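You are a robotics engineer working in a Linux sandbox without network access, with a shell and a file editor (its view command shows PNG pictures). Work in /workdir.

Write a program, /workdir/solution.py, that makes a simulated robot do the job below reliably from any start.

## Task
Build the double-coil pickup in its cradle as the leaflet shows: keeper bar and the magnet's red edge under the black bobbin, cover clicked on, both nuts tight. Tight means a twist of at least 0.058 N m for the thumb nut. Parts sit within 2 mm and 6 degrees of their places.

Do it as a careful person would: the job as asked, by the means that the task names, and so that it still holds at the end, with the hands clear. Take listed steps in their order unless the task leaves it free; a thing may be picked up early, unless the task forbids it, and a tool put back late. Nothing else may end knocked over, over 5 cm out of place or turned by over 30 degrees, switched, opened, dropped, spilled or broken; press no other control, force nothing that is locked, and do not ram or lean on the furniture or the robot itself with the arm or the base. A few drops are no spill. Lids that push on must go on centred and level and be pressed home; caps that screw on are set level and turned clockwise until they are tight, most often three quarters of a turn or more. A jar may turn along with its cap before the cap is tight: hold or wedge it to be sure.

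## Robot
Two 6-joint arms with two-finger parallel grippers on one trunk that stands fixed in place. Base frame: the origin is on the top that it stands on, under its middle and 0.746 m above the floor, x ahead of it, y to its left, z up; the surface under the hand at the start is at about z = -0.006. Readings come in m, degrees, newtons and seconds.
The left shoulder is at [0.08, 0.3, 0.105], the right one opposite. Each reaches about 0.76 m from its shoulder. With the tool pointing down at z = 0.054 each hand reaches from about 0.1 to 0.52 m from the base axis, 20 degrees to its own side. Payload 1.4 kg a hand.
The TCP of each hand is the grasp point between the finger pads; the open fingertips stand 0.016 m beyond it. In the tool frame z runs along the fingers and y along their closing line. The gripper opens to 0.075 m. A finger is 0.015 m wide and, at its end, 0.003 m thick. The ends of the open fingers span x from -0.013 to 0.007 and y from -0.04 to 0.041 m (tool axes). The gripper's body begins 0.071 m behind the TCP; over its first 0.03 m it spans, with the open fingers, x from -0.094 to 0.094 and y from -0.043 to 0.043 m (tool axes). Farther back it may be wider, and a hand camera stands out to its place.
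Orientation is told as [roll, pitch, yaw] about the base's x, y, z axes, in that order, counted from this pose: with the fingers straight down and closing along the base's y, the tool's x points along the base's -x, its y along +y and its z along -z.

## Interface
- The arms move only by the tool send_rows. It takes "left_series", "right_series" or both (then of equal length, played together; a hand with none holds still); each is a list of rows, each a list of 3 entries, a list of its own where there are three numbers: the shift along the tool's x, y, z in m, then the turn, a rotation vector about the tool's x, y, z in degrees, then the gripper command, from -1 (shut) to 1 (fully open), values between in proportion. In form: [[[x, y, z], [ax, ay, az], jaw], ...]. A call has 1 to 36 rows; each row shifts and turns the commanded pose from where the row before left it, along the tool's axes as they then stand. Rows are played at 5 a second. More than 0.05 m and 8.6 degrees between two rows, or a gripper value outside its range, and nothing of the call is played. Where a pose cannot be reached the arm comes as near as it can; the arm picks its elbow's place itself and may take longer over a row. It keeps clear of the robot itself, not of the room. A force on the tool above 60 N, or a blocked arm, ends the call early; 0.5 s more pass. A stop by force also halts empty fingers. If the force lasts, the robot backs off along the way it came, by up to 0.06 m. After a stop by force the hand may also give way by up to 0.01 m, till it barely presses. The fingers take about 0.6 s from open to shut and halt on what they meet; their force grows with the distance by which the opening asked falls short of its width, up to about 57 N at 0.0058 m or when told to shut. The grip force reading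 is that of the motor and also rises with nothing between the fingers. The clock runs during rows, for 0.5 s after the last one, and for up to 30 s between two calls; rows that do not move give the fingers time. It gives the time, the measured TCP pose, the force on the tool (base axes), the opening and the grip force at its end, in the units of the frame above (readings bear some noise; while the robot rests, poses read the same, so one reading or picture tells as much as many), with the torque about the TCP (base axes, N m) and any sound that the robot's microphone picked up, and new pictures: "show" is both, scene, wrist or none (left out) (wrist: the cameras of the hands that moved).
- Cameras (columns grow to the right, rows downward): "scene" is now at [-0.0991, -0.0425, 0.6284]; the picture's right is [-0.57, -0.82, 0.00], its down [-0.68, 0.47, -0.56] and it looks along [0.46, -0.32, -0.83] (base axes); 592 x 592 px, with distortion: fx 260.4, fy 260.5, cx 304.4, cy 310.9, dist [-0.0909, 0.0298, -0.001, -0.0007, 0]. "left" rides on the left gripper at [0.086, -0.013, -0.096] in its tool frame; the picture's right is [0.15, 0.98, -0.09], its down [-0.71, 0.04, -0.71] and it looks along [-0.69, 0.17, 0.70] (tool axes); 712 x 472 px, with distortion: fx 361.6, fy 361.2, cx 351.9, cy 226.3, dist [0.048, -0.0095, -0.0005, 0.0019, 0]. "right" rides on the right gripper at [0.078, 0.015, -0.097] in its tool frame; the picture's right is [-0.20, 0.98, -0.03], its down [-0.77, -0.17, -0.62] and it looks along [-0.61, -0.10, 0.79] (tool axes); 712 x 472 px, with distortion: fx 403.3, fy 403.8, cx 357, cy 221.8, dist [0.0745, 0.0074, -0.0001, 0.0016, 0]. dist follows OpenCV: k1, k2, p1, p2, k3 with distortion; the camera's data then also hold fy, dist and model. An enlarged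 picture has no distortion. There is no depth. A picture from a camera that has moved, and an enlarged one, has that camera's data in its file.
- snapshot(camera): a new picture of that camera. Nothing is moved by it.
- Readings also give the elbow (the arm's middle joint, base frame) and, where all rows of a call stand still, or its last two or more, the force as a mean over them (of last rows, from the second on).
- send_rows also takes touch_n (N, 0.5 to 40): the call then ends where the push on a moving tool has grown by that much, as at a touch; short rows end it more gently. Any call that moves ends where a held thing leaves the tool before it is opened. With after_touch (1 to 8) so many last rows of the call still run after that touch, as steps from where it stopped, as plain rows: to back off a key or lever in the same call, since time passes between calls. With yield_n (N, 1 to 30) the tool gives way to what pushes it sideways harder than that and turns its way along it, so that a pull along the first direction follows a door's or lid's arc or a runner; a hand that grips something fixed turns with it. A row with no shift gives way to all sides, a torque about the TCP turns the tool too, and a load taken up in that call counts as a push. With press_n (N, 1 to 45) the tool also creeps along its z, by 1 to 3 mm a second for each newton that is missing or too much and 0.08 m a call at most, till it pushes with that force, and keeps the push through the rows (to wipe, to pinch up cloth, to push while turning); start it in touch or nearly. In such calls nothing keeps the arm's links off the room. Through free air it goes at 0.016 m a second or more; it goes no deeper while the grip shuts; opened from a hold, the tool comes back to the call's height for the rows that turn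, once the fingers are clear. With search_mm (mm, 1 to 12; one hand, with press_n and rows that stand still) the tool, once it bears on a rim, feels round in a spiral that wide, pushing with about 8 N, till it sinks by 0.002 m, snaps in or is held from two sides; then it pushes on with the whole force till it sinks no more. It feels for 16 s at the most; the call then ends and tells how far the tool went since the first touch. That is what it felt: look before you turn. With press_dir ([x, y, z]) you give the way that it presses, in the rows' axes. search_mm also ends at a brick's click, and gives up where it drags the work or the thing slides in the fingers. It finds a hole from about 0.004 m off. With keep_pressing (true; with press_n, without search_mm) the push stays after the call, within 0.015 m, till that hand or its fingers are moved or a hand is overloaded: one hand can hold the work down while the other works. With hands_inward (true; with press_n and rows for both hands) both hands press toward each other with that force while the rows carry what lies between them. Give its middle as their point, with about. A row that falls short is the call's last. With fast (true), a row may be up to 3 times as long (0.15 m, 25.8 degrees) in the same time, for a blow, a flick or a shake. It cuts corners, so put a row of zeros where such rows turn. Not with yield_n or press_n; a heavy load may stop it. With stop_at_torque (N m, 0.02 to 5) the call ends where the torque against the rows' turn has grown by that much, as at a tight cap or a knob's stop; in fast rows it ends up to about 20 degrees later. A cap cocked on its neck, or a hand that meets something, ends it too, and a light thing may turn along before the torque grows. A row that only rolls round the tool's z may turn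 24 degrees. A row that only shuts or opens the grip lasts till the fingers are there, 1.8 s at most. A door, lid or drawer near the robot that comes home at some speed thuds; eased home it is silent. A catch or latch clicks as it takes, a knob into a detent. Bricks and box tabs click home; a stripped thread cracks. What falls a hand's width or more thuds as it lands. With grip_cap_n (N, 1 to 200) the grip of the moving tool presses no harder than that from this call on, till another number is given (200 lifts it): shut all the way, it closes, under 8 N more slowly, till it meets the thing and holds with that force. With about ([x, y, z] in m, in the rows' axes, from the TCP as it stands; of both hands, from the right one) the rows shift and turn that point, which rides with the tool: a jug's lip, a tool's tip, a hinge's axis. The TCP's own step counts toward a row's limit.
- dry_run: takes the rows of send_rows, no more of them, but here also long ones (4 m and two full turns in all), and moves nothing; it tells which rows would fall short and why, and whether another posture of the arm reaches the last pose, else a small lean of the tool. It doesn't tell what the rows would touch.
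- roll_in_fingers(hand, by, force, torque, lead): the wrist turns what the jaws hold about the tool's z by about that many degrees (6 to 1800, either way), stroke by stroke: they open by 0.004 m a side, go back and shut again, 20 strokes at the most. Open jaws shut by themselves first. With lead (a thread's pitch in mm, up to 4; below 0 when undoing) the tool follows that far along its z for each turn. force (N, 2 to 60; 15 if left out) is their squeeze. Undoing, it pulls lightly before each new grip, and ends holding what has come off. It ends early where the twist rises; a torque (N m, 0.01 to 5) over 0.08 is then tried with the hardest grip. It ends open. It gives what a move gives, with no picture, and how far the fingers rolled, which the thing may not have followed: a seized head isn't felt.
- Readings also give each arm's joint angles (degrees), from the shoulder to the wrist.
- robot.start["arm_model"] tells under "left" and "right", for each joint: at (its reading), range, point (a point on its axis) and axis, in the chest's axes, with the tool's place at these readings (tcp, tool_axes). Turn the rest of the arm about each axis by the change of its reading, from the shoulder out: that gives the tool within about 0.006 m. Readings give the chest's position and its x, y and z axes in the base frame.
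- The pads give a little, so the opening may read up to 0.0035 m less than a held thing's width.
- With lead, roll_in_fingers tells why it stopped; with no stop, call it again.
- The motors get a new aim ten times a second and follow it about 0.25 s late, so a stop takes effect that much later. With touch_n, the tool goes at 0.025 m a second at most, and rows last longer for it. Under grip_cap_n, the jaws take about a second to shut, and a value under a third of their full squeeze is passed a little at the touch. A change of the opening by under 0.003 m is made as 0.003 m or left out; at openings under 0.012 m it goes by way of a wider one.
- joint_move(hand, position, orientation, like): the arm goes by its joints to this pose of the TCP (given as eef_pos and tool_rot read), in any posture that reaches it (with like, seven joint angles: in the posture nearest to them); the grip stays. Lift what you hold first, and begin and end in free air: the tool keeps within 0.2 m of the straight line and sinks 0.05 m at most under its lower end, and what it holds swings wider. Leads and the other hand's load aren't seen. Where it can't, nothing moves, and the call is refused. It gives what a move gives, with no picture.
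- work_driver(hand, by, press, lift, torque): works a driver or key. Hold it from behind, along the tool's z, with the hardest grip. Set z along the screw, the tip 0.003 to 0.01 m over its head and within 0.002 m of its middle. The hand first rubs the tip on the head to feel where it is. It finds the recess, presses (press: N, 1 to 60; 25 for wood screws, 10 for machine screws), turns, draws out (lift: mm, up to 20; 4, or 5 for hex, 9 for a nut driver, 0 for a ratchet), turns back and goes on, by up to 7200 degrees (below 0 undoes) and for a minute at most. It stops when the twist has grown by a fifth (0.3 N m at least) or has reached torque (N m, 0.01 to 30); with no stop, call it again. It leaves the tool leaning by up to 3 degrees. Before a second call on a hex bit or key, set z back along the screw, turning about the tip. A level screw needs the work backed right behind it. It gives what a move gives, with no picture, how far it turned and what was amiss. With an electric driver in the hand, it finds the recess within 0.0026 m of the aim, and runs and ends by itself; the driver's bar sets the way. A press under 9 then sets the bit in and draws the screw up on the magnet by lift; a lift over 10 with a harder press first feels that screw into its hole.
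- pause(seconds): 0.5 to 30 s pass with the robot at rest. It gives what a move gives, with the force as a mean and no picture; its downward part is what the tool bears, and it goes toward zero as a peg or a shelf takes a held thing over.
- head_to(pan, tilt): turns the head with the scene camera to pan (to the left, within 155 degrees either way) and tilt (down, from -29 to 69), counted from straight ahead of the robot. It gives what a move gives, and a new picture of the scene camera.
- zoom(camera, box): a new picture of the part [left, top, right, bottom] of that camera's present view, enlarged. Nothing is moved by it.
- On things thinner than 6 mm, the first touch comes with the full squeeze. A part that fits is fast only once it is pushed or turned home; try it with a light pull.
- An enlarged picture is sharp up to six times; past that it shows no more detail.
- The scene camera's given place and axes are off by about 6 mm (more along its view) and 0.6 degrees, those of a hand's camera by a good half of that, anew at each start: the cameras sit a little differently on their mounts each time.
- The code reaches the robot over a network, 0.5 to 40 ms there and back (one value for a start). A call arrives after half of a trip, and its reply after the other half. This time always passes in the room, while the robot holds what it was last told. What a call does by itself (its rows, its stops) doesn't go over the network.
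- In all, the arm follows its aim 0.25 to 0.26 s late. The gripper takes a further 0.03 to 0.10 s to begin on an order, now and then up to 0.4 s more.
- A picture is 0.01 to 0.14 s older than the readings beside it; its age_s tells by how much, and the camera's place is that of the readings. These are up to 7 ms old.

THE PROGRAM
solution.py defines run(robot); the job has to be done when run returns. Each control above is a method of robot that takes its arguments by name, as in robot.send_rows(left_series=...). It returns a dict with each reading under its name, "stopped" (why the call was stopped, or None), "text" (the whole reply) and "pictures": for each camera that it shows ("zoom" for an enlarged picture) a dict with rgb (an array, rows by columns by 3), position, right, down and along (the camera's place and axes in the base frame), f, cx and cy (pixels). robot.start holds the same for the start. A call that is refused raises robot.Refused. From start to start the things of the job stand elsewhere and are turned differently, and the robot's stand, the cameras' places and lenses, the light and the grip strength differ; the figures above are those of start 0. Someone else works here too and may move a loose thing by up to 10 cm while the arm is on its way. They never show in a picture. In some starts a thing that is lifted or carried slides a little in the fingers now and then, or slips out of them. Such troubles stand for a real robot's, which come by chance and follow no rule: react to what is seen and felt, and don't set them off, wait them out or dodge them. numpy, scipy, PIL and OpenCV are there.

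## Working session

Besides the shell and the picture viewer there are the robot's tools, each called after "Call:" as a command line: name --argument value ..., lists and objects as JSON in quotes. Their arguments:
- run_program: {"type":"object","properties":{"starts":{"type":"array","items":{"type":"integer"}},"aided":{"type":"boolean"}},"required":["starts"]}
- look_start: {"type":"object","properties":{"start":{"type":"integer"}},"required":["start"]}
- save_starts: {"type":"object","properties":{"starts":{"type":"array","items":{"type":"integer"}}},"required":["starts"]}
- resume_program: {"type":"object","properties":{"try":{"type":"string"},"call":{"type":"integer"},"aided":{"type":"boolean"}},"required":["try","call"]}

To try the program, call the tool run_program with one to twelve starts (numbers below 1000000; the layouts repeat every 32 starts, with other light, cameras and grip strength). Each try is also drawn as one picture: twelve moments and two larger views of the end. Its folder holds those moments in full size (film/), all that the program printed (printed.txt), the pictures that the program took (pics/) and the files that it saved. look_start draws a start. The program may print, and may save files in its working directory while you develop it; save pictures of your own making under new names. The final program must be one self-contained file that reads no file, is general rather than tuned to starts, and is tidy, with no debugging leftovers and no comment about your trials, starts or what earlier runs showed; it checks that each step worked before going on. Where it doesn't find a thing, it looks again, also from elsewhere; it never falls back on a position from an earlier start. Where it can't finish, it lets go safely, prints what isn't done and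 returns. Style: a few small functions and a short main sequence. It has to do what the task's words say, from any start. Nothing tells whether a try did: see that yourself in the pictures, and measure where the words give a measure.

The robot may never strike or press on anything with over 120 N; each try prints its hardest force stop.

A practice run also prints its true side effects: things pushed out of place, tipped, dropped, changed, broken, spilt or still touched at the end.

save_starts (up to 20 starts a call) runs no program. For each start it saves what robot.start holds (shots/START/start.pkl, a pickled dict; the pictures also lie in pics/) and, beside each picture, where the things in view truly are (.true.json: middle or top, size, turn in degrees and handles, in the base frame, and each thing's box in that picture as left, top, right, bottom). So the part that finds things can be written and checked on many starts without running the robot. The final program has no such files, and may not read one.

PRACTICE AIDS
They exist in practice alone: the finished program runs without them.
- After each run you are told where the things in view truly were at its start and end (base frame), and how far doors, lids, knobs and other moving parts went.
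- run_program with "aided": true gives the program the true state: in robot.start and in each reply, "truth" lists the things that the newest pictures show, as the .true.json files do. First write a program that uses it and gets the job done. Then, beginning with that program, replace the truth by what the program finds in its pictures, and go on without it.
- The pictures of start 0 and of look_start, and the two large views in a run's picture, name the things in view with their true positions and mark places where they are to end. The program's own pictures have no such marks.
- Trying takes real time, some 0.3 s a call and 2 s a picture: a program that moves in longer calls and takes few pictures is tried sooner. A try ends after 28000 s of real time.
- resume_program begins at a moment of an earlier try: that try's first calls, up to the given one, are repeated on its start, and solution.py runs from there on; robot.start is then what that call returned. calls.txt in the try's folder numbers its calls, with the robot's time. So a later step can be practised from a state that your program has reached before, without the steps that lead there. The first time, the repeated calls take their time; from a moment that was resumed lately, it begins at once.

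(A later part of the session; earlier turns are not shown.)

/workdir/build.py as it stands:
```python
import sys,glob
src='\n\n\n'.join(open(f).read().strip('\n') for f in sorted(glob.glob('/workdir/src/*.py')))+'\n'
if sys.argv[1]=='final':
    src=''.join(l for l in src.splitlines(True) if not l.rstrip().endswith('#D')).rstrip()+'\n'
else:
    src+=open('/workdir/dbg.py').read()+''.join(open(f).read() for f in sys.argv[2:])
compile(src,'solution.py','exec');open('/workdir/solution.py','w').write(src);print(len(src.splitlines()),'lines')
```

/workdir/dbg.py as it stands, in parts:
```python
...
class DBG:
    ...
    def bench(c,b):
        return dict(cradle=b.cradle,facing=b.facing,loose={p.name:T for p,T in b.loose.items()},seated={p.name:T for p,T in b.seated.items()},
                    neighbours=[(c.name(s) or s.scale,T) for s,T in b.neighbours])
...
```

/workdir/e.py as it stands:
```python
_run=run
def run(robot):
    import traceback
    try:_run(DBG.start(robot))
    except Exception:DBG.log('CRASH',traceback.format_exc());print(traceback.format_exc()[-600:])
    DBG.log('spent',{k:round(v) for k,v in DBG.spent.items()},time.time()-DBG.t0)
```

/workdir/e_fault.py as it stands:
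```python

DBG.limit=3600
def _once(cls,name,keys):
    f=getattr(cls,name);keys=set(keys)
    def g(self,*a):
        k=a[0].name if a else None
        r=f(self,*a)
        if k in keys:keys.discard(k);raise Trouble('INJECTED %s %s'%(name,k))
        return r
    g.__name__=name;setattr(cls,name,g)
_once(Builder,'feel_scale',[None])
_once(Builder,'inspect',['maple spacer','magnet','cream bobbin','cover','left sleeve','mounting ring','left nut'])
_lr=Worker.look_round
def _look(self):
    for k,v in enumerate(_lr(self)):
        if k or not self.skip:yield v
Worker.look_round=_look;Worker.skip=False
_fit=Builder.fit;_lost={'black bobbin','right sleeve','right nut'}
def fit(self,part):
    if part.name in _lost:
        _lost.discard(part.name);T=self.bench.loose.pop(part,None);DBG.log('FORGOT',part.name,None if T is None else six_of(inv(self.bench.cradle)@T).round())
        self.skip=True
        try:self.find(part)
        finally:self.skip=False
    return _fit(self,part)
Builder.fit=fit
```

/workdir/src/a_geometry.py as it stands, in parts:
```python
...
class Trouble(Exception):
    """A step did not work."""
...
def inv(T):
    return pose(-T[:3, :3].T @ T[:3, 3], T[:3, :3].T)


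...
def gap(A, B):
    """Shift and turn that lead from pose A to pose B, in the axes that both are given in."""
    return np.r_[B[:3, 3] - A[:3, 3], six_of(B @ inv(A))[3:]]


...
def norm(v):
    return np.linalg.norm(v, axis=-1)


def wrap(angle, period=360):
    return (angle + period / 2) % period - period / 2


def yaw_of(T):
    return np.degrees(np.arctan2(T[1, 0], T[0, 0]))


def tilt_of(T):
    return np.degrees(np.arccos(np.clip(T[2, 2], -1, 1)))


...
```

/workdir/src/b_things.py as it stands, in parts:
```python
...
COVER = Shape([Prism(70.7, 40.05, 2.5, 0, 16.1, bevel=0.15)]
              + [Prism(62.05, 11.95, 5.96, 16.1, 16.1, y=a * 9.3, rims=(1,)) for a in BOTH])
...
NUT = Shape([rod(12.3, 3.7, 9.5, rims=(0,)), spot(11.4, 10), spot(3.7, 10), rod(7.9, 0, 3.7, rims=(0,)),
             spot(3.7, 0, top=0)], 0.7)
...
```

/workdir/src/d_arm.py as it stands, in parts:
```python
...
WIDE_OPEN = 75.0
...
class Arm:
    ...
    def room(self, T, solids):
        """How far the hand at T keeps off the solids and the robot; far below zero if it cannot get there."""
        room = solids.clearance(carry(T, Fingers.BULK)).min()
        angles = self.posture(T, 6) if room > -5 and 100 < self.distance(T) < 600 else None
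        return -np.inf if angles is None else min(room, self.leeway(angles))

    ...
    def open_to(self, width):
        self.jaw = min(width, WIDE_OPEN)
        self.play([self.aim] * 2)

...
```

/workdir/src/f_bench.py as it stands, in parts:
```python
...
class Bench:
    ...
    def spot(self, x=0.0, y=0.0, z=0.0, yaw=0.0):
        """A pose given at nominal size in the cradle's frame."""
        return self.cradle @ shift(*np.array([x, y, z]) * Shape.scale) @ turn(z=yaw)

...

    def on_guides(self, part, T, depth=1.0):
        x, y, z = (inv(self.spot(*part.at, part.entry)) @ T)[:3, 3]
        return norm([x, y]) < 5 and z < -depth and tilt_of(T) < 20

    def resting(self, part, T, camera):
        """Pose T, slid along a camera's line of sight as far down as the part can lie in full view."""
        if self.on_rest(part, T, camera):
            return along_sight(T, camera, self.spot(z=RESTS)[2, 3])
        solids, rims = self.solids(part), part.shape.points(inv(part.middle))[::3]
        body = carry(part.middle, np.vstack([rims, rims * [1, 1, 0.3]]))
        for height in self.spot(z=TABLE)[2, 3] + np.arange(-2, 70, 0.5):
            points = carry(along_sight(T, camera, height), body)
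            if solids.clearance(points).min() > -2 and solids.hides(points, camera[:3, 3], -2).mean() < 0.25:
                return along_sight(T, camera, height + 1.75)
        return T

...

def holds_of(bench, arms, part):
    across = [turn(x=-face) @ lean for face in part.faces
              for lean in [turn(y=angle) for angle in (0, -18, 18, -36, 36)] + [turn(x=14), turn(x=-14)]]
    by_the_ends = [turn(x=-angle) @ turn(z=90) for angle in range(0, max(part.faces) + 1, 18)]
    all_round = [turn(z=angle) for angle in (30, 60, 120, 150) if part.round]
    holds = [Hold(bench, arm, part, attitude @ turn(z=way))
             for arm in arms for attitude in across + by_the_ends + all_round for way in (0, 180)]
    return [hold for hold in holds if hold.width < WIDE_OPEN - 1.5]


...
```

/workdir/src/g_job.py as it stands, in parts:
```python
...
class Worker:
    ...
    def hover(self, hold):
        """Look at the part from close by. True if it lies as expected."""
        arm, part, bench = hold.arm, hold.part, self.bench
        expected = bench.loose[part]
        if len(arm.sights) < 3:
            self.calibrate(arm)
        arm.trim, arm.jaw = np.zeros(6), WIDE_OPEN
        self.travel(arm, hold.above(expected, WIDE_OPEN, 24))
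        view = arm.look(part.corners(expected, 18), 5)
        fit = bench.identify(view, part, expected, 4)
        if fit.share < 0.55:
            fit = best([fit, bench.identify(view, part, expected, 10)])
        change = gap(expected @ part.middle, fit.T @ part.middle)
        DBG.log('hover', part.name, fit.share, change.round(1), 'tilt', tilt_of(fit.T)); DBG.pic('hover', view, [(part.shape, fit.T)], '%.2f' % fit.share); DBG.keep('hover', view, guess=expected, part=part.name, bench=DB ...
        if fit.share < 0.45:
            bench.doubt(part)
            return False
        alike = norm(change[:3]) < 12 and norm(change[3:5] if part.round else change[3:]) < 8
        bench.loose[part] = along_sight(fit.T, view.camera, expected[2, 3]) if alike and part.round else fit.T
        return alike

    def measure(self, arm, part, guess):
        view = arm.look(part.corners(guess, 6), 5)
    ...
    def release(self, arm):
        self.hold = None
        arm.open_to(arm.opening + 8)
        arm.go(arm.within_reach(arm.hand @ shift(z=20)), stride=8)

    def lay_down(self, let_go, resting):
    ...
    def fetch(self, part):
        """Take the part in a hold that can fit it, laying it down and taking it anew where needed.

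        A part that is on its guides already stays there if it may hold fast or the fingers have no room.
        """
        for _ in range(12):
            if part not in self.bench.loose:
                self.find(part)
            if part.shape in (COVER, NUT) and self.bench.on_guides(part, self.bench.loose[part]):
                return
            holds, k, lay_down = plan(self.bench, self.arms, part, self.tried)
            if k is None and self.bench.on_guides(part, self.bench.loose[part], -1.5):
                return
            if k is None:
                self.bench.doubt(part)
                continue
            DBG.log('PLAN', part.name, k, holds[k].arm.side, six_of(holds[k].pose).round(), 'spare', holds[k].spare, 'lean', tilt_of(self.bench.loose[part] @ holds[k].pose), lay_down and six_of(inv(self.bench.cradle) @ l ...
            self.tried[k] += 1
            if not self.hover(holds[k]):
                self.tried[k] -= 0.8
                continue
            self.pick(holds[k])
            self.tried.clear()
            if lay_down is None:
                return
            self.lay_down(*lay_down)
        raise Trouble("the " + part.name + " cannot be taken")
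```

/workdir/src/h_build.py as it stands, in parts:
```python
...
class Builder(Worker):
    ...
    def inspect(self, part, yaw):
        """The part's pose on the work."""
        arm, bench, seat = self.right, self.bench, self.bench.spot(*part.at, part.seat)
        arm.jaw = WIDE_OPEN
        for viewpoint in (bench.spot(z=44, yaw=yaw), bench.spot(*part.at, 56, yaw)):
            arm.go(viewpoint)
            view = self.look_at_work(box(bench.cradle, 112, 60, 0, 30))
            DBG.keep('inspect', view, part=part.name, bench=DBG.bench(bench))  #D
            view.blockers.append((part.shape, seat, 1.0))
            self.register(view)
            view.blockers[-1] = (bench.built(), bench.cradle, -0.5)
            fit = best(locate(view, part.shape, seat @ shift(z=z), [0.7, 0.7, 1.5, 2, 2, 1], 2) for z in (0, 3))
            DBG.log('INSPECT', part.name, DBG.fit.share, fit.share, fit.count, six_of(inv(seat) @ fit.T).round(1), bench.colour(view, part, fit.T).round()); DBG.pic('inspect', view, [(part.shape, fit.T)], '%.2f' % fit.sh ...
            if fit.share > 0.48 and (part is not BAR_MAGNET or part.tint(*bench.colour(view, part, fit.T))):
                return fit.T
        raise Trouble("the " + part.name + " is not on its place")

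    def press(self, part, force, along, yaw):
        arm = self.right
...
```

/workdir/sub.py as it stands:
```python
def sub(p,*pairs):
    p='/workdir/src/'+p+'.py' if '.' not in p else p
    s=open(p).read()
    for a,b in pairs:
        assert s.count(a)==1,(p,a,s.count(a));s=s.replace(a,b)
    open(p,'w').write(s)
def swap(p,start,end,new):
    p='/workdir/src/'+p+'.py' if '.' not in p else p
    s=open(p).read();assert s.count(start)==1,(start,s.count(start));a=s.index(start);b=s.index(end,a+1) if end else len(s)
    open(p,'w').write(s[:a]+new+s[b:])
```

```bash
cd /workdir; for s in 143 150; do grep -v "lead\|settle\|twins\|cost\|sight\|\] watch" runs/041_start$s/log.txt | sed -n '/INJECTED inspect maple/,$p' | head -34 | cut -c1-170; echo; done
```

```text
[149 249s] TROUBLE Trouble('INJECTED inspect maple spacer')
[154 262s] TEXT snapshot taken
[162 262s] board now 0.62 [-0.06  0.03 -0.   -0.   -0.   -0.  ]
[162 262s] PLAN maple spacer 0 right [ 0.  0. -1.  0.  0.  0.] spare 10 lean 0.0 None
[165 270s] hover maple spacer 0.9 [ 1.5  1.4  0.5 -0.1 -0.1 -0.1] tilt 0.12
[167 272s] measure maple spacer 0.86 [ 0.24 -0.04  0.17  0.02 -0.05 -0.07] z 9.52
[174 283s] gripped 4.1 5.3 [-1.03 -0.99  0.25 -0.17  0.29  0.  ] 1.91
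[203 332s] SUNK maple spacer pecks 2 [ 0.1  0.5  9.6 -0.1 -0.1 -0.1] -0.79
[207 336s] INSPECT maple spacer 0.82 0.94 209 [-0.2  0.4  0.  -0.1  0.4  0.1] [81.  5. 43.]
[207 336s] PLAN magnet 0 right [ 0.  0. -0.  0.  0.  0.] spare 10 lean 0.07 None
[210 341s] hover magnet 0.98 [-0.3  0.   1.1 -0.1 -0.1 -0.1] tilt 0.21
[212 343s] measure magnet 0.99 [ 0.03  0.23  0.38 -0.1   0.03 -0.04] z -1.47
[217 351s] gripped 10.6 11.62 [-0.1  -0.55 -0.05 -0.03  0.06 -0.02] -0.55
[232 377s] SUNK magnet pecks 2 [ 0.2 -0.1 13.3  0.1  0.1  0. ] 0.53
[236 382s] INSPECT magnet 0.82 0.98 351 [ 0.1 -0.   1.6 -1.2  0.6 -0.1] [51. 57. 45.]
[236 382s] TROUBLE Trouble('INJECTED inspect magnet')
[241 395s] TEXT snapshot taken
[249 395s] board now 0.66 [-0.12  0.29 -0.   -0.   -0.   -0.01]
[249 395s] PLAN magnet 0 right [ 0.  0. -0.  0.  0.  0.] spare 10 lean 0.0 None
[252 404s] hover magnet 0.97 [ 0.8  0.3  1.2  0.3  0.1 -0.1] tilt 0.28
[254 406s] measure magnet 0.91 [ 0.14  0.33  0.05  0.   -0.05  0.12] z 10.13
[259 414s] gripped 0.0 11.62 [-0.49  2.07  1.96  0.76  0.05 -0.18] 1.43
[262 419s] gripped 0.0 11.62 [-0.98  3.6   1.59  0.75  0.15  0.01] 3.43
[265 424s] gripped 0.0 11.62 [-1.19  3.12  1.64  1.14  0.58  0.1 ] 5.63
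[265 424s] TROUBLE Trouble('the fingers missed the magnet')
[270 437s] TEXT snapshot taken
[278 437s] board now 0.7 [-0.18  0.33 -0.    0.   -0.   -0.01]
[278 437s] PLAN magnet 14 right [ 0.  0. -4.  0.  0. 90.] spare 10 lean 0.28 [174.  58. -10.   0.   0.   0.]
[281 451s] hover magnet 0.76 [-1.3  1.9 -0.3 -0.3  0.1  0.4] tilt 0.27
[283 454s] measure magnet 0.8 [ 0.5   0.11 -0.1  -0.08 -0.02 -0.21] z 9.61
[292 468s] TROUBLE Trouble('the fingers do not get down to the magnet')
[296 481s] TEXT snapshot taken
[304 481s] board now 0.55 [ 0.03  0.34  0.    0.   -0.   -0.01]
[304 481s] PLAN magnet 3 right [  1.   0.  -3. -28.  -0. 178.] spare 10 lean 18.06 [174.  58. -10.  -0.  -0. -90.]

[151 260s] TROUBLE Trouble('INJECTED inspect maple spacer')
[156 273s] TEXT snapshot taken
[164 273s] board now 0.7 [-0.08  0.03  0.    0.   -0.   -0.  ]
[164 273s] PLAN maple spacer 1 right [  0.   0.  -1.   0.   0. 180.] spare 10 lean 0.0 None
[168 289s] hover maple spacer 0.81 [0.2 0.1 0.1 0.1 0.  0.3] tilt 0.07
[170 291s] measure maple spacer 0.82 [-0.79 -0.5  -0.04  0.04  0.02  0.21] z 8.92
[178 305s] gripped 4.1 5.18 [ 0.17 -0.67  0.7  -0.13  0.06  0.03] 1.03
[196 330s] SUNK maple spacer pecks 2 [ 0.5 -0.8  9.1  0.1  0.   0. ] 0.46
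[200 333s] INSPECT maple spacer 0.75 0.96 284 [ 0.1 -0.2  0.   1.3  0.5  0.4] [62.  4. 38.]
[200 333s] PLAN magnet 1 right [  0.   0.  -0.   0.   0. 180.] spare 10 lean 0.07 None
[203 339s] hover magnet 0.97 [ 0.9  0.6  0.   0.1 -0.   0.1] tilt 0.12
[205 341s] measure magnet 0.93 [-0.   -0.45  0.09  0.04  0.01 -0.  ] z -2.87
[210 350s] gripped 10.3 11.36 [ 0.27  0.09 -0.31  0.05 -0.03 -0.08] -0.13
[231 380s] SUNK magnet pecks 3 [-0.4 -0.1 12.9  0.1  0.   0.1] -0.77
[235 384s] INSPECT magnet 0.8 0.81 350 [-0.1 -0.5  3.1 -0.2 -2.   0. ] [44. 63. 39.]
[235 384s] TROUBLE Trouble('INJECTED inspect magnet')
[240 396s] TEXT snapshot taken
[248 396s] board now 0.71 [-0.06  0.02 -0.    0.   -0.   -0.  ]
[248 396s] PLAN magnet 1 right [  0.   0.  -0.   0.   0. 180.] spare 10 lean 0.0 None
[252 413s] hover magnet 0.78 [-1.2 -0.5  4.9  0.1  0.   0.3] tilt 0.08
[254 416s] measure magnet 0.62 [ 0.53 -0.74 -0.22 -0.01 -0.    0.39] z 13.75
[259 424s] gripped 0.1 11.36 [ 0.46 -0.67  0.38 -0.02 -0.22 -0.07] 0.01
[259 424s] TROUBLE Trouble('the fingers missed the magnet')
[264 436s] TEXT snapshot taken
[272 436s] board now 0.71 [-0.05  0.02 -0.    0.   -0.   -0.  ]
[272 436s] PLAN magnet 1 right [  0.   0.  -0.   0.   0. 180.] spare 10 lean 0.08 None
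[276 452s] hover magnet 0.8 [ 0.5 -1.2  0.5 -0.1 -0.1  0.1] tilt 0.05
[278 455s] measure magnet 0.64 [ 0.1  -0.37 -0.76 -0.    0.02  0.03] z 13.66
[286 468s] gripped 0.0 11.36 [ 0.24 -0.17  0.01  0.05 -0.02  0.19] -0.22
[286 468s] TROUBLE Trouble('the fingers missed the magnet')
[291 481s] TEXT snapshot taken
[299 481s] board now 0.71 [-0.06  0.02 -0.    0.   -0.   -0.  ]
[299 481s] PLAN magnet 14 right [ 0.  0. -4.  0.  0. 90.] spare 10 lean 0.05 [113.  38.  -9.   0.   0. -60.]
[302 497s] hover magnet 0.58 [-0.7  3.2 -4.1  0.1 -0.1  0.7] tilt 0.1
```

```bash
cd /workdir; for s in 143 150; do grep -v "lead\|settle\|twins\|cost\|sight\|\] watch\|TEXT snap\|board now" runs/041_start$s/log.txt | awk -F'[][ ]' '$2>=302' | head -22 | cut -c1-170; echo ...; grep "FOUND\|TROUBLE" runs/041_start$s/log.txt | tail -12 | cut -c1-150; echo; done
```

```text
[304 481s] PLAN magnet 3 right [  1.   0.  -3. -28.  -0. 178.] spare 10 lean 18.06 [174.  58. -10.  -0.  -0. -90.]
[308 500s] hover magnet 0.65 [ 11.9 -42.9  15.1   0.   -0.3  -0.3] tilt 0.03
[308 500s] PLAN magnet 1 right [  0.   0.  -0.   0.   0. 180.] spare 10 lean 0.03 None
[311 508s] hover magnet 0.45 [ 20.3   6.9  17.1  10.4  76.5 159.1] tilt 51.75
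[311 508s] PLAN magnet 2 right [  1.   0.  -3.   0. -18.   0.] spare 10 lean 33.79 [174.  58. -10.   0.   0.  90.]
[314 522s] hover magnet 0.73 [  2.2  -1.8  -0.7  30.8 166.6  55.6] tilt 91.91
[328 573s] FOUND magnet 42 [0.93] [ 22.  35.   9.  -1.  74. 156.] [24. 36. 29.]
[341 646s] FOUND magnet 18 [0.85] [  -7.   44.   -2.   -7.  -74. -159.] [24. 35. 29.]
[354 696s] FOUND magnet 22 [0.89] [ -6.  43.  -5.   2.  76. 160.] [25. 37. 30.]
[367 750s] FOUND magnet 22 [0.8] [  -7.   39.   -3.   -6.  -77. -160.] [25. 35. 30.]
[380 806s] FOUND magnet 21 [0.81] [ -7.  39.  -5. -51.   1.  -2.] [25. 32. 26.]
[393 860s] FOUND magnet 16 [0.92] [ -6.  40.  -5.   2.  78. 159.] [26. 35. 29.]
[406 909s] FOUND magnet 20 [0.92] [ -6.  36.  -5.   2.  78. 159.] [27. 37. 30.]
[419 963s] FOUND magnet 18 [0.89] [ -7.  37.  -5.   2.  78. 159.] [27. 37. 31.]
[419 963s] TROUBLE Trouble('the magnet cannot be taken')
[440 978s] FOUND magnet 42 [0.75] [-236.   53.    4.   -7.   81.  160.] [37. 28. 40.]
[452 1046s] FOUND magnet 15 [0.91] [  -8.   36.   -2.   -7.  -78. -158.] [26. 35. 29.]
[465 1093s] FOUND magnet 18 [0.9] [ -7.  35.  -5.   2.  79. 159.] [27. 37. 30.]
[478 1143s] FOUND magnet 42 [0.77] [ -6.  34.  -5.   2.  78. 159.] [27. 38. 30.]
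[488 1179s] FOUND magnet 42 [0.74] [-236.   53.    3.   -8.   80.  160.] [36. 28. 40.]
[500 1246s] FOUND magnet 27 [0.46 0.91] [ 17.  30.  -2.  -3.  78. 153.] [27. 36. 29.]
[513 1304s] FOUND magnet 15 [0.91] [ -6.  33.  -5.   1.  81. 158.] [27. 37. 29.]
...
[513 1304s] FOUND magnet 15 [0.91] [ -6.  33.  -5.   1.  81. 158.] [27. 37. 29.]
[538 1483s] FOUND magnet 42 [0.47 0.67 0.52] [-235.   52.    4.  -48.   -6.   -2.] [40. 26. 38.]
[563 1693s] FOUND magnet 42 [0.48 0.7  0.51] [-235.   52.    4.   -8.   72.  163.] [39. 31. 44.]
[603 2048s] TROUBLE Trouble('the magnet is not to be seen')
[640 2255s] FOUND magnet 42 [0.47 0.7 ] [-238.   54.    2.    4.  -74. -160.] [38. 31. 43.]
[668 2498s] FOUND magnet 42 [0.63] [ 220.  -25.   13.  -32.   -8. -145.] [32. 45. 32.]
[711 2852s] TROUBLE Trouble('the magnet is not to be seen')
[748 3055s] FOUND magnet 42 [0.67] [-235.   52.    5.   -8.   72.  163.] [40. 32. 44.]
[776 3296s] FOUND magnet 42 [0.63] [ 220.  -26.   13.  -32.   -7. -146.] [31. 44. 31.]
[789 3339s] FOUND magnet 42 [0.59 0.48] [-241.   58.    0.    0.    0. -175.] [33. 27. 37.]
[814 3533s] FOUND magnet 42 [0.43 0.61 0.44] [-215.   -5.   -9.   -0.   -0. -174.] [33. 24. 32.]
[831 3593s] TROUBLE Trouble('the fingers missed the magnet')

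[302 497s] hover magnet 0.58 [-0.7  3.2 -4.1  0.1 -0.1  0.7] tilt 0.1
[304 501s] measure magnet 0.83 [-0.17 -0.03 -0.2  -0.12 -0.01 -0.61] z 9.87
[313 514s] TROUBLE Trouble('the fingers do not get down to the magnet')
[326 530s] PLAN magnet 5 right [ -0.   0.   1.  28.   0. 178.] spare 10 lean 18.03 [113.  38.  -9.  -0.  -0. -90.]
[330 552s] hover magnet 0.57 [  9.2   8.7  13.9 -38.    1.8  27.1] tilt 37.58
[330 552s] PLAN magnet 11 right [  0.   2.  -6.   0. -22. 179.] spare 10 lean 32.95 [113.  38.  -9.  -0.  -0. -90.]
[333 567s] hover magnet 0.41 [ -48.1   -5.8    3.1   13.2  -55.2 -166.7] tilt 0.01
[344 583s] FOUND magnet 42 [0.55 0.5  0.55 0.49] [ 317. -186.   -9.    0.    0.   88.] [24. 22. 20.]
[362 720s] FOUND magnet 35 [0.74 0.89] [284.  -6.  22.   5.  74. 145.] [25. 37. 21.]
[381 857s] FOUND magnet 21 [0.85] [267.  17.  -5.   9.  74. 150.] [25. 41. 26.]
[397 946s] FOUND magnet 42 [0.77] [ 112.   12.   -5.   11.  -73. -148.] [33. 50. 31.]
[413 1055s] FOUND magnet 42 [0.75] [ 112.   11.   -5.   11.  -73. -147.] [33. 49. 30.]
[432 1199s] FOUND magnet 42 [0.52 0.56] [286.  -3.  19.  -5.  37. 156.] [31. 24. 10.]
[432 1199s] PLAN magnet 13 right [  0.  -2.  -6.  -0.  22. 179.] spare 10 lean 13.74 [113.  38.  -9.  -0.  -0. -90.]
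[435 1237s] hover magnet 0.76 [ -4.    0.8  11.9  51.  -21.5 -19. ] tilt 50.14
[435 1237s] PLAN magnet 9 right [ -1.   0.  -0.  56.   0. 171.] spare 10 lean 18.48 [113.  38.  -9.  -0.  -0. -90.]
[438 1250s] hover magnet 0.57 [ -38.8  -16.5   12.1   -6.8   72.  -153.3] tilt 0.17
[438 1250s] PLAN magnet 0 right [ 0.  0. -0.  0.  0.  0.] spare 10 lean 0.17 [113.  38.  -9.   0.   0.  30.]
[441 1266s] hover magnet 0.69 [10.8  1.4 -6.6 61.5 -7.2  1.8] tilt 62.07
[441 1266s] PLAN magnet 6 right [  1.   0.  -0.   0. -36.   0.] spare 10 lean 26.09 [113.  38.  -9.   0.   0. 180.]
[444 1281s] hover magnet 0.59 [-0.  -0.6  0.3 23.8 -2.   0.7] tilt 86.0
[444 1281s] TROUBLE Trouble('the magnet cannot be taken')
...
[498 1482s] FOUND magnet 19 [0.89] [-21.  -2.   5. -53. -20.  37.] [38. 50. 27.]
[511 1536s] FOUND magnet 42 [0.41 0.69] [ -17.   -3.    7.   29.  -67. -131.] [38. 53. 30.]
[524 1613s] FOUND magnet 20 [0.93] [ -20.   -5.    7.   20.  -66. -120.] [38. 53. 30.]
[537 1668s] FOUND magnet 22 [0.92] [-36. -15.   5. -53. -20.  37.] [38. 46. 24.]
[550 1725s] FOUND magnet 38 [0.7  0.92] [-33. -16.   5. -54. -19.  38.] [38. 50. 27.]
[563 1802s] FOUND magnet 24 [0.92] [ -35.  -16.    5.   25.  -67. -126.] [37. 52. 29.]
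[573 1822s] FOUND magnet 42 [0.55 0.54 0.52] [ 317. -189.  -10.    0.    0.   88.] [24. 21. 20.]
[585 1891s] FOUND magnet 19 [0.89] [ -20.   -4.    5.   25.  -67. -126.] [38. 54. 31.]
[607 2050s] FOUND magnet 42 [0.55] [-233.   36.    0.   -0.   -0.  174.] [26. 24. 33.]
[622 2122s] TROUBLE Trouble("the hand's camera does not make out the cradle")
[644 2155s] TROUBLE Trouble("the hand's camera does not make out the cradle")
[666 2188s] TROUBLE Trouble("the hand's camera does not make out the cradle")
```

```bash
cd /workdir; ./M 143 290 296 | cut -c1-150; ls runs/041_start143/pics | grep -c png; grep -n "snapshot" runs/041_start143/calls.txt | head -8 | tr '\n' ' '; ./P <<'E'
import glob,cv2,numpy as np
fs=sorted(glob.glob('runs/041_start143/pics/*_scene.png'));print(fs[:10])
cv2.imwrite('tmp/a.png',np.hstack([cv2.resize(cv2.imread(f)[180:440,230:592],None,fx=2,fy=2,interpolation=cv2.INTER_CUBIC) for f in fs[7:9]]))
E
```

```text
290 [222.9 -332.5 41.2 -0.1 0.4 -9.4] lag [-0.3 0.2 0.3 0 0.1 -0.2] F [-0.3 0.7 0.5] w 67.9 0.0
291 [222.8 -333.5 38.5 -0.2 0.3 -9.1] lag [-0.2 -0.8 0.6 -0.2 0.1 0.] F [0.7 0.5 -0.3] w 67.9 0.1
292 [222.8 -333.6 37.5 -0.1 0.3 -9.1] lag [-0.1 -1.5 2.6 -0.1 0 0.1] F [1.4 0.1 3.7] w 67.6 0.1
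293 [222.8 -333.3 37.5 -0.1 0.3 -9.1] lag [-0.1 -1.2 2.6 -0.1 0 0.1] F [2.4 0.1 5.2] w 68.5 0.1
294 [223.6 -332.7 53.9 -0.1 0.5 -9.] lag [-0.2 0.2 -3.2 0.1 0.2 -0.] F [0.6 0.0 -0.9] w 68.5 0.1
295 [-160.3 -630.4 131 -8.6 -4.6 -123.9] lag [3 1.6 -0.9 0.1 -0.2 -0.1] F [2.5 2.3 -2.3] w 68.5 0.0
434
4:4 9.8 s snapshot 46:46 79.9 s snapshot 154:154 261.5 s snapshot 241:241 394.9 s snapshot 270:270 436.8 s snapshot 296:296 480.9 s snapshot 317:317 535.5 s snapshot 330:330 608.6 s snapshot ['runs/041_start143/pics/000_scene.png', 'runs/041_start143/pics/004_scene.png', 'runs/041_start143/pics/005_scene.png', 'runs/041_start143/pics/054_scene.png', 'runs/041_start143/pics/055_scene.png', 'runs/041_start143/pics/179_scene.png', 'runs/041_start143/pics/273_scene.png', 'runs/041_start143/pics/303_scene.png', 'runs/041_start143/pics/330_scene.png', 'runs/041_start143/pics/353_scene.png']
```

View /workdir/tmp/a.png

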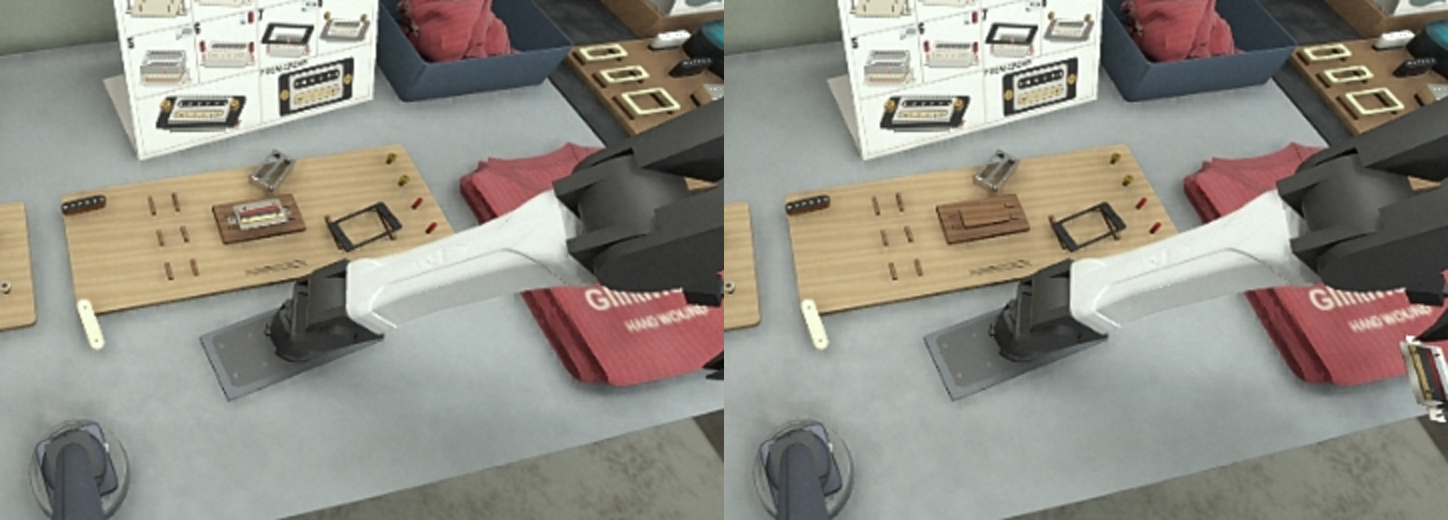

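```bash
cd /workdir; ./P <<'E'
from sub import *
swap('f_bench',"    def on_guides(","    def resting(",'''    def on_guides(self, part, T):
        at = inv(self.spot(*part.at, max(part.entry - 1, part.seat + 4.5))) @ T
        in_line = part.round or abs(wrap(yaw_of(at), 180)) < 6
        return norm(at[:2, 3]) < 5 and at[2, 3] < 0 and tilt_of(T) < 20 and in_line

''')
sub('f_bench',("""def holds_of(bench, arms, part):
""","""def holds_of(bench, arms, part):
    \"\"\"All holds that the fingers can span, save those that would wedge them between the work's screws.\"\"\"
"""),("""    return [hold for hold in holds if hold.width < WIDE_OPEN - 1.5]
""","""    widest = 55 if norm(gap(bench.cradle, bench.loose[part])[:2]) < 25 else WIDE_OPEN - 1.5
    return [hold for hold in holds if hold.width < widest]
"""))
sub('g_job',("""            if part.shape in (COVER, NUT) and self.bench.on_guides(part, self.bench.loose[part]):
""","""            if self.bench.on_guides(part, self.bench.loose[part]):
"""),("""            if k is None and self.bench.on_guides(part, self.bench.loose[part], -1.5):
                return
""",""),
("A part that is on its guides already stays there if it may hold fast or the fingers have no room.","A part that is on its guides already stays there, since pulling at it could lift the whole work."),
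("""        self.hold = None
        arm.open_to(arm.opening + 8)
""","""        self.hold = None
        if not arm.jaw:
            arm.open_to(arm.opening + 8)
"""),
("""        return alike

""","""        return alike and not bench.on_guides(part, bench.loose[part])

"""))
sub('h_build',("""                return fit.T
        raise Trouble("the " + part.name + " is not on its place")
""","""                return fit.T
        bench.loose.pop(part, None)
        raise Trouble("the " + part.name + " is not on its place")
"""))
s=open('e_fault.py').read()
s=s.replace("        if k in keys:keys.discard(k);raise","        if k in keys and k in('maple spacer','cream bobbin','left sleeve','left nut'):self.bench.loose.pop(a[0],None)\n        if k in keys:keys.discard(k);raise").replace('3600','3000')
open('e_fault.py','w').write(s)
E
python3 build.py dev e_fault.py e.py
```

```text
1742 lines
```

Call:
run_program --starts '[143,150]' --aided true

```text
start 143: the program ran to its end; ended at 3081 s after 1130 calls; force stops 0; side effects: none; picture: runs/042_start143/film.png
truly, at the start (base frame, m): maple spacer middle [0.193, -0.201, 0.016], turned -97.0 degrees; steel keeper bar middle [0.247, -0.216, 0.016], turned 73.0 degrees; bar magnet middle [0.3, -0.219, 0.016], turned 91.0 degrees; black bobbin middle [0.333, -0.112, 0.013], turned 85.0 degrees; cream bobbin middle [0.16, -0.065, 0.009], turned -179.0 degrees; mounting ring middle [0.162, -0.468, 0.017], turned -86.0 degrees; pickup cover middle [0.293, -0.392, 0.016], turned 120.0 degrees; alloy jig middle [0.325, 0.246, 0.017], turned -100.0 degrees; control plate work board middle [0.325, 0.246, 0.008], turned -100.0 degrees; double-coil pickup leaflet middle [0.483, -0.431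, 0.127], turned -91.0 degrees; green tone pot middle [0.297, 0.387, 0.029], turned -100.0 degrees; brass control plate middle [0.403, 0.425, 0.016], turned -100.0 degrees; blue volume pot middle [0.305, 0.436, 0.029], turned -100.0 degrees; control plate leaflet middle [0.575, 0.204, 0.127], turned -100.0 degrees; pickup base plate middle [0.227, -0.336, 0.032], turned -100.0 degrees; humbucker work board middle [0.227, -0.336, 0.009], turned -100.0 degrees
truly, at the end (base frame, m): black bobbin middle [0.236, -0.338, 0.034], turned 81.0 degrees; cream bobbin middle [0.218, -0.334, 0.034], turned -99.0 degrees; mounting ring middle [0.162, -0.468, 0.017], turned -86.0 degrees; pickup cover middle [0.293, -0.392, 0.016], turned 120.0 degrees; green tone pot middle [0.297, 0.387, 0.029], turned -100.0 degrees; blue volume pot middle [0.305, 0.436, 0.029], turned -100.0 degrees; toggle switch middle [0.316, 0.484, 0.033], turned -100.0 degrees; brass control plate middle [0.403, 0.425, 0.016], turned -100.0 degrees; alloy jig middle [0.325, 0.246, 0.017], turned -100.0 degrees; control plate work board middle [0.325, 0.246, 0.008], turned -100.0 degrees; folded red t-shirt middle [0.016, -0.771, 0.024], turned -98.0 degrees; folded red t-shirt middle [0.033, -0.769, 0.003], turned -101.0 degrees; large ring nut middle [0.26, 0.122, 0.017], turned -100.0 degrees; small black ring nut middle [0.252, 0.073, 0.017], turned -100.0 degrees; black dome knob middle [0.335, 0.08, 0.023], turned -100.0 degrees; control plate leaflet middle [0.575, 0.204, 0.127], turned -100.0 degrees
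Stopped: the cream bobbin cannot be taken. Not done: fit the cream bobbin, fit the cover, fit the left sleeve, fit the right sleeve, fit the mounting ring, fit the left nut, fit the right nut, tighten the right nut, tighten the left nut

start 150: the program ran to its end; ended at 2334 s after 1195 calls; force stops 0; side effects: none; picture: runs/042_start150/film.png
truly, at the start (base frame, m): maple spacer middle [0.209, 0.053, 0.014], turned 74.0 degrees; steel keeper bar middle [0.258, 0.062, 0.014], turned 105.0 degrees; bar magnet middle [0.319, 0.076, 0.014], turned -67.0 degrees; black bobbin middle [0.292, 0.191, 0.011], turned 93.0 degrees; cream bobbin middle [0.185, 0.199, 0.012], turned -38.0 degrees; mounting ring middle [0.276, -0.198, 0.015], turned 112.0 degrees; pickup cover middle [0.13, -0.058, 0.0], turned -137.0 degrees; thumb nut middle [0.348, -0.276, 0.017], turned -44.0 degrees; thumb nut middle [0.389, -0.269, 0.017], turned -118.0 degrees; cream dome knob middle [0.272, 0.295, 0.024], turned -80.0 degrees; black dome knob middle [0.262, 0.354, 0.024], turned -80.0 degrees; double-coil pickup leaflet middle [0.524, -0.122, 0.116], turned -80.0 degrees; small silver ring nut middle [0.186, 0.261, 0.018], turned -80.0 degrees; small black ring nut middle [0.177, 0.315, 0.018], turned -80.0 degrees; control plate leaflet middle [0.439, 0.568, 0.116], turned -80.0 degrees; pickup base plate middle [0.289, -0.056, 0.029], turned -80.0 degrees
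truly, at the end (base frame, m): black bobbin middle [0.299, -0.055, 0.032], turned -80.0 degrees; cream bobbin middle [0.281, -0.058, 0.032], turned 100.0 degrees; mounting ring middle [0.276, -0.198, 0.015], turned 112.0 degrees; pickup cover middle [0.13, -0.058, 0.0], turned -137.0 degrees; black dome knob middle [0.262, 0.354, 0.024], turned -80.0 degrees; cream dome knob middle [0.272, 0.295, 0.024], turned -80.0 degrees; large ring nut middle [0.167, 0.37, 0.018], turned -80.0 degrees; small black ring nut middle [0.177, 0.315, 0.018], turned -80.0 degrees; small silver ring nut middle [0.186, 0.261, 0.018], turned -80.0 degrees; alloy jig middle [0.189, 0.525, 0.017], turned -80.0 degrees; control plate work board middle [0.189, 0.525, 0.007], turned -80.0 degrees; control plate leaflet middle [0.439, 0.568, 0.116], turned -80.0 degrees; folded red t-shirt middle [0.233, -0.537, 0.022], turned -79.0 degrees; folded red t-shirt middle [0.249, -0.529, 0.001], turned -82.0 degrees
Stopped: the cream bobbin cannot be taken. Not done: fit the cream bobbin, fit the cover, fit the left sleeve, fit the right sleeve, fit the mounting ring, fit the left nut, fit the right nut, tighten the right nut, tighten the left nut
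```

```bash
cd /workdir && ls && wc -l src/* && ls runs | tail -5
```

```text
L
M
P
Q
S
T2
build.py
dbg.py
dev.py
e.py
e_collect.py
e_fault.py
e_fric.py
e_hard.py
e_probe.py
e_round.py
exp_lib.py
lint.py
m1.py
m2.py
m3.py
m4.py
m5.py
m6.py
mont.py
pics
runs
shots
solution.py
src
start0
sub.py
t1.py
t10.py
t11.py
t2.py
t3.py
t4.py
t5.py
t6.py
t7.py
t8.py
t9.py
tmp
   87 src/a_geometry.py
  170 src/b_shapes.py
  102 src/b_things.py
  183 src/c_vision.py
  274 src/d_arm.py
   90 src/e_search.py
  266 src/f_bench.py
  256 src/g_job.py
  207 src/h_build.py
   15 src/i_run.py
 1650 total
040_start138
041_start143
041_start150
042_start143
042_start150
```

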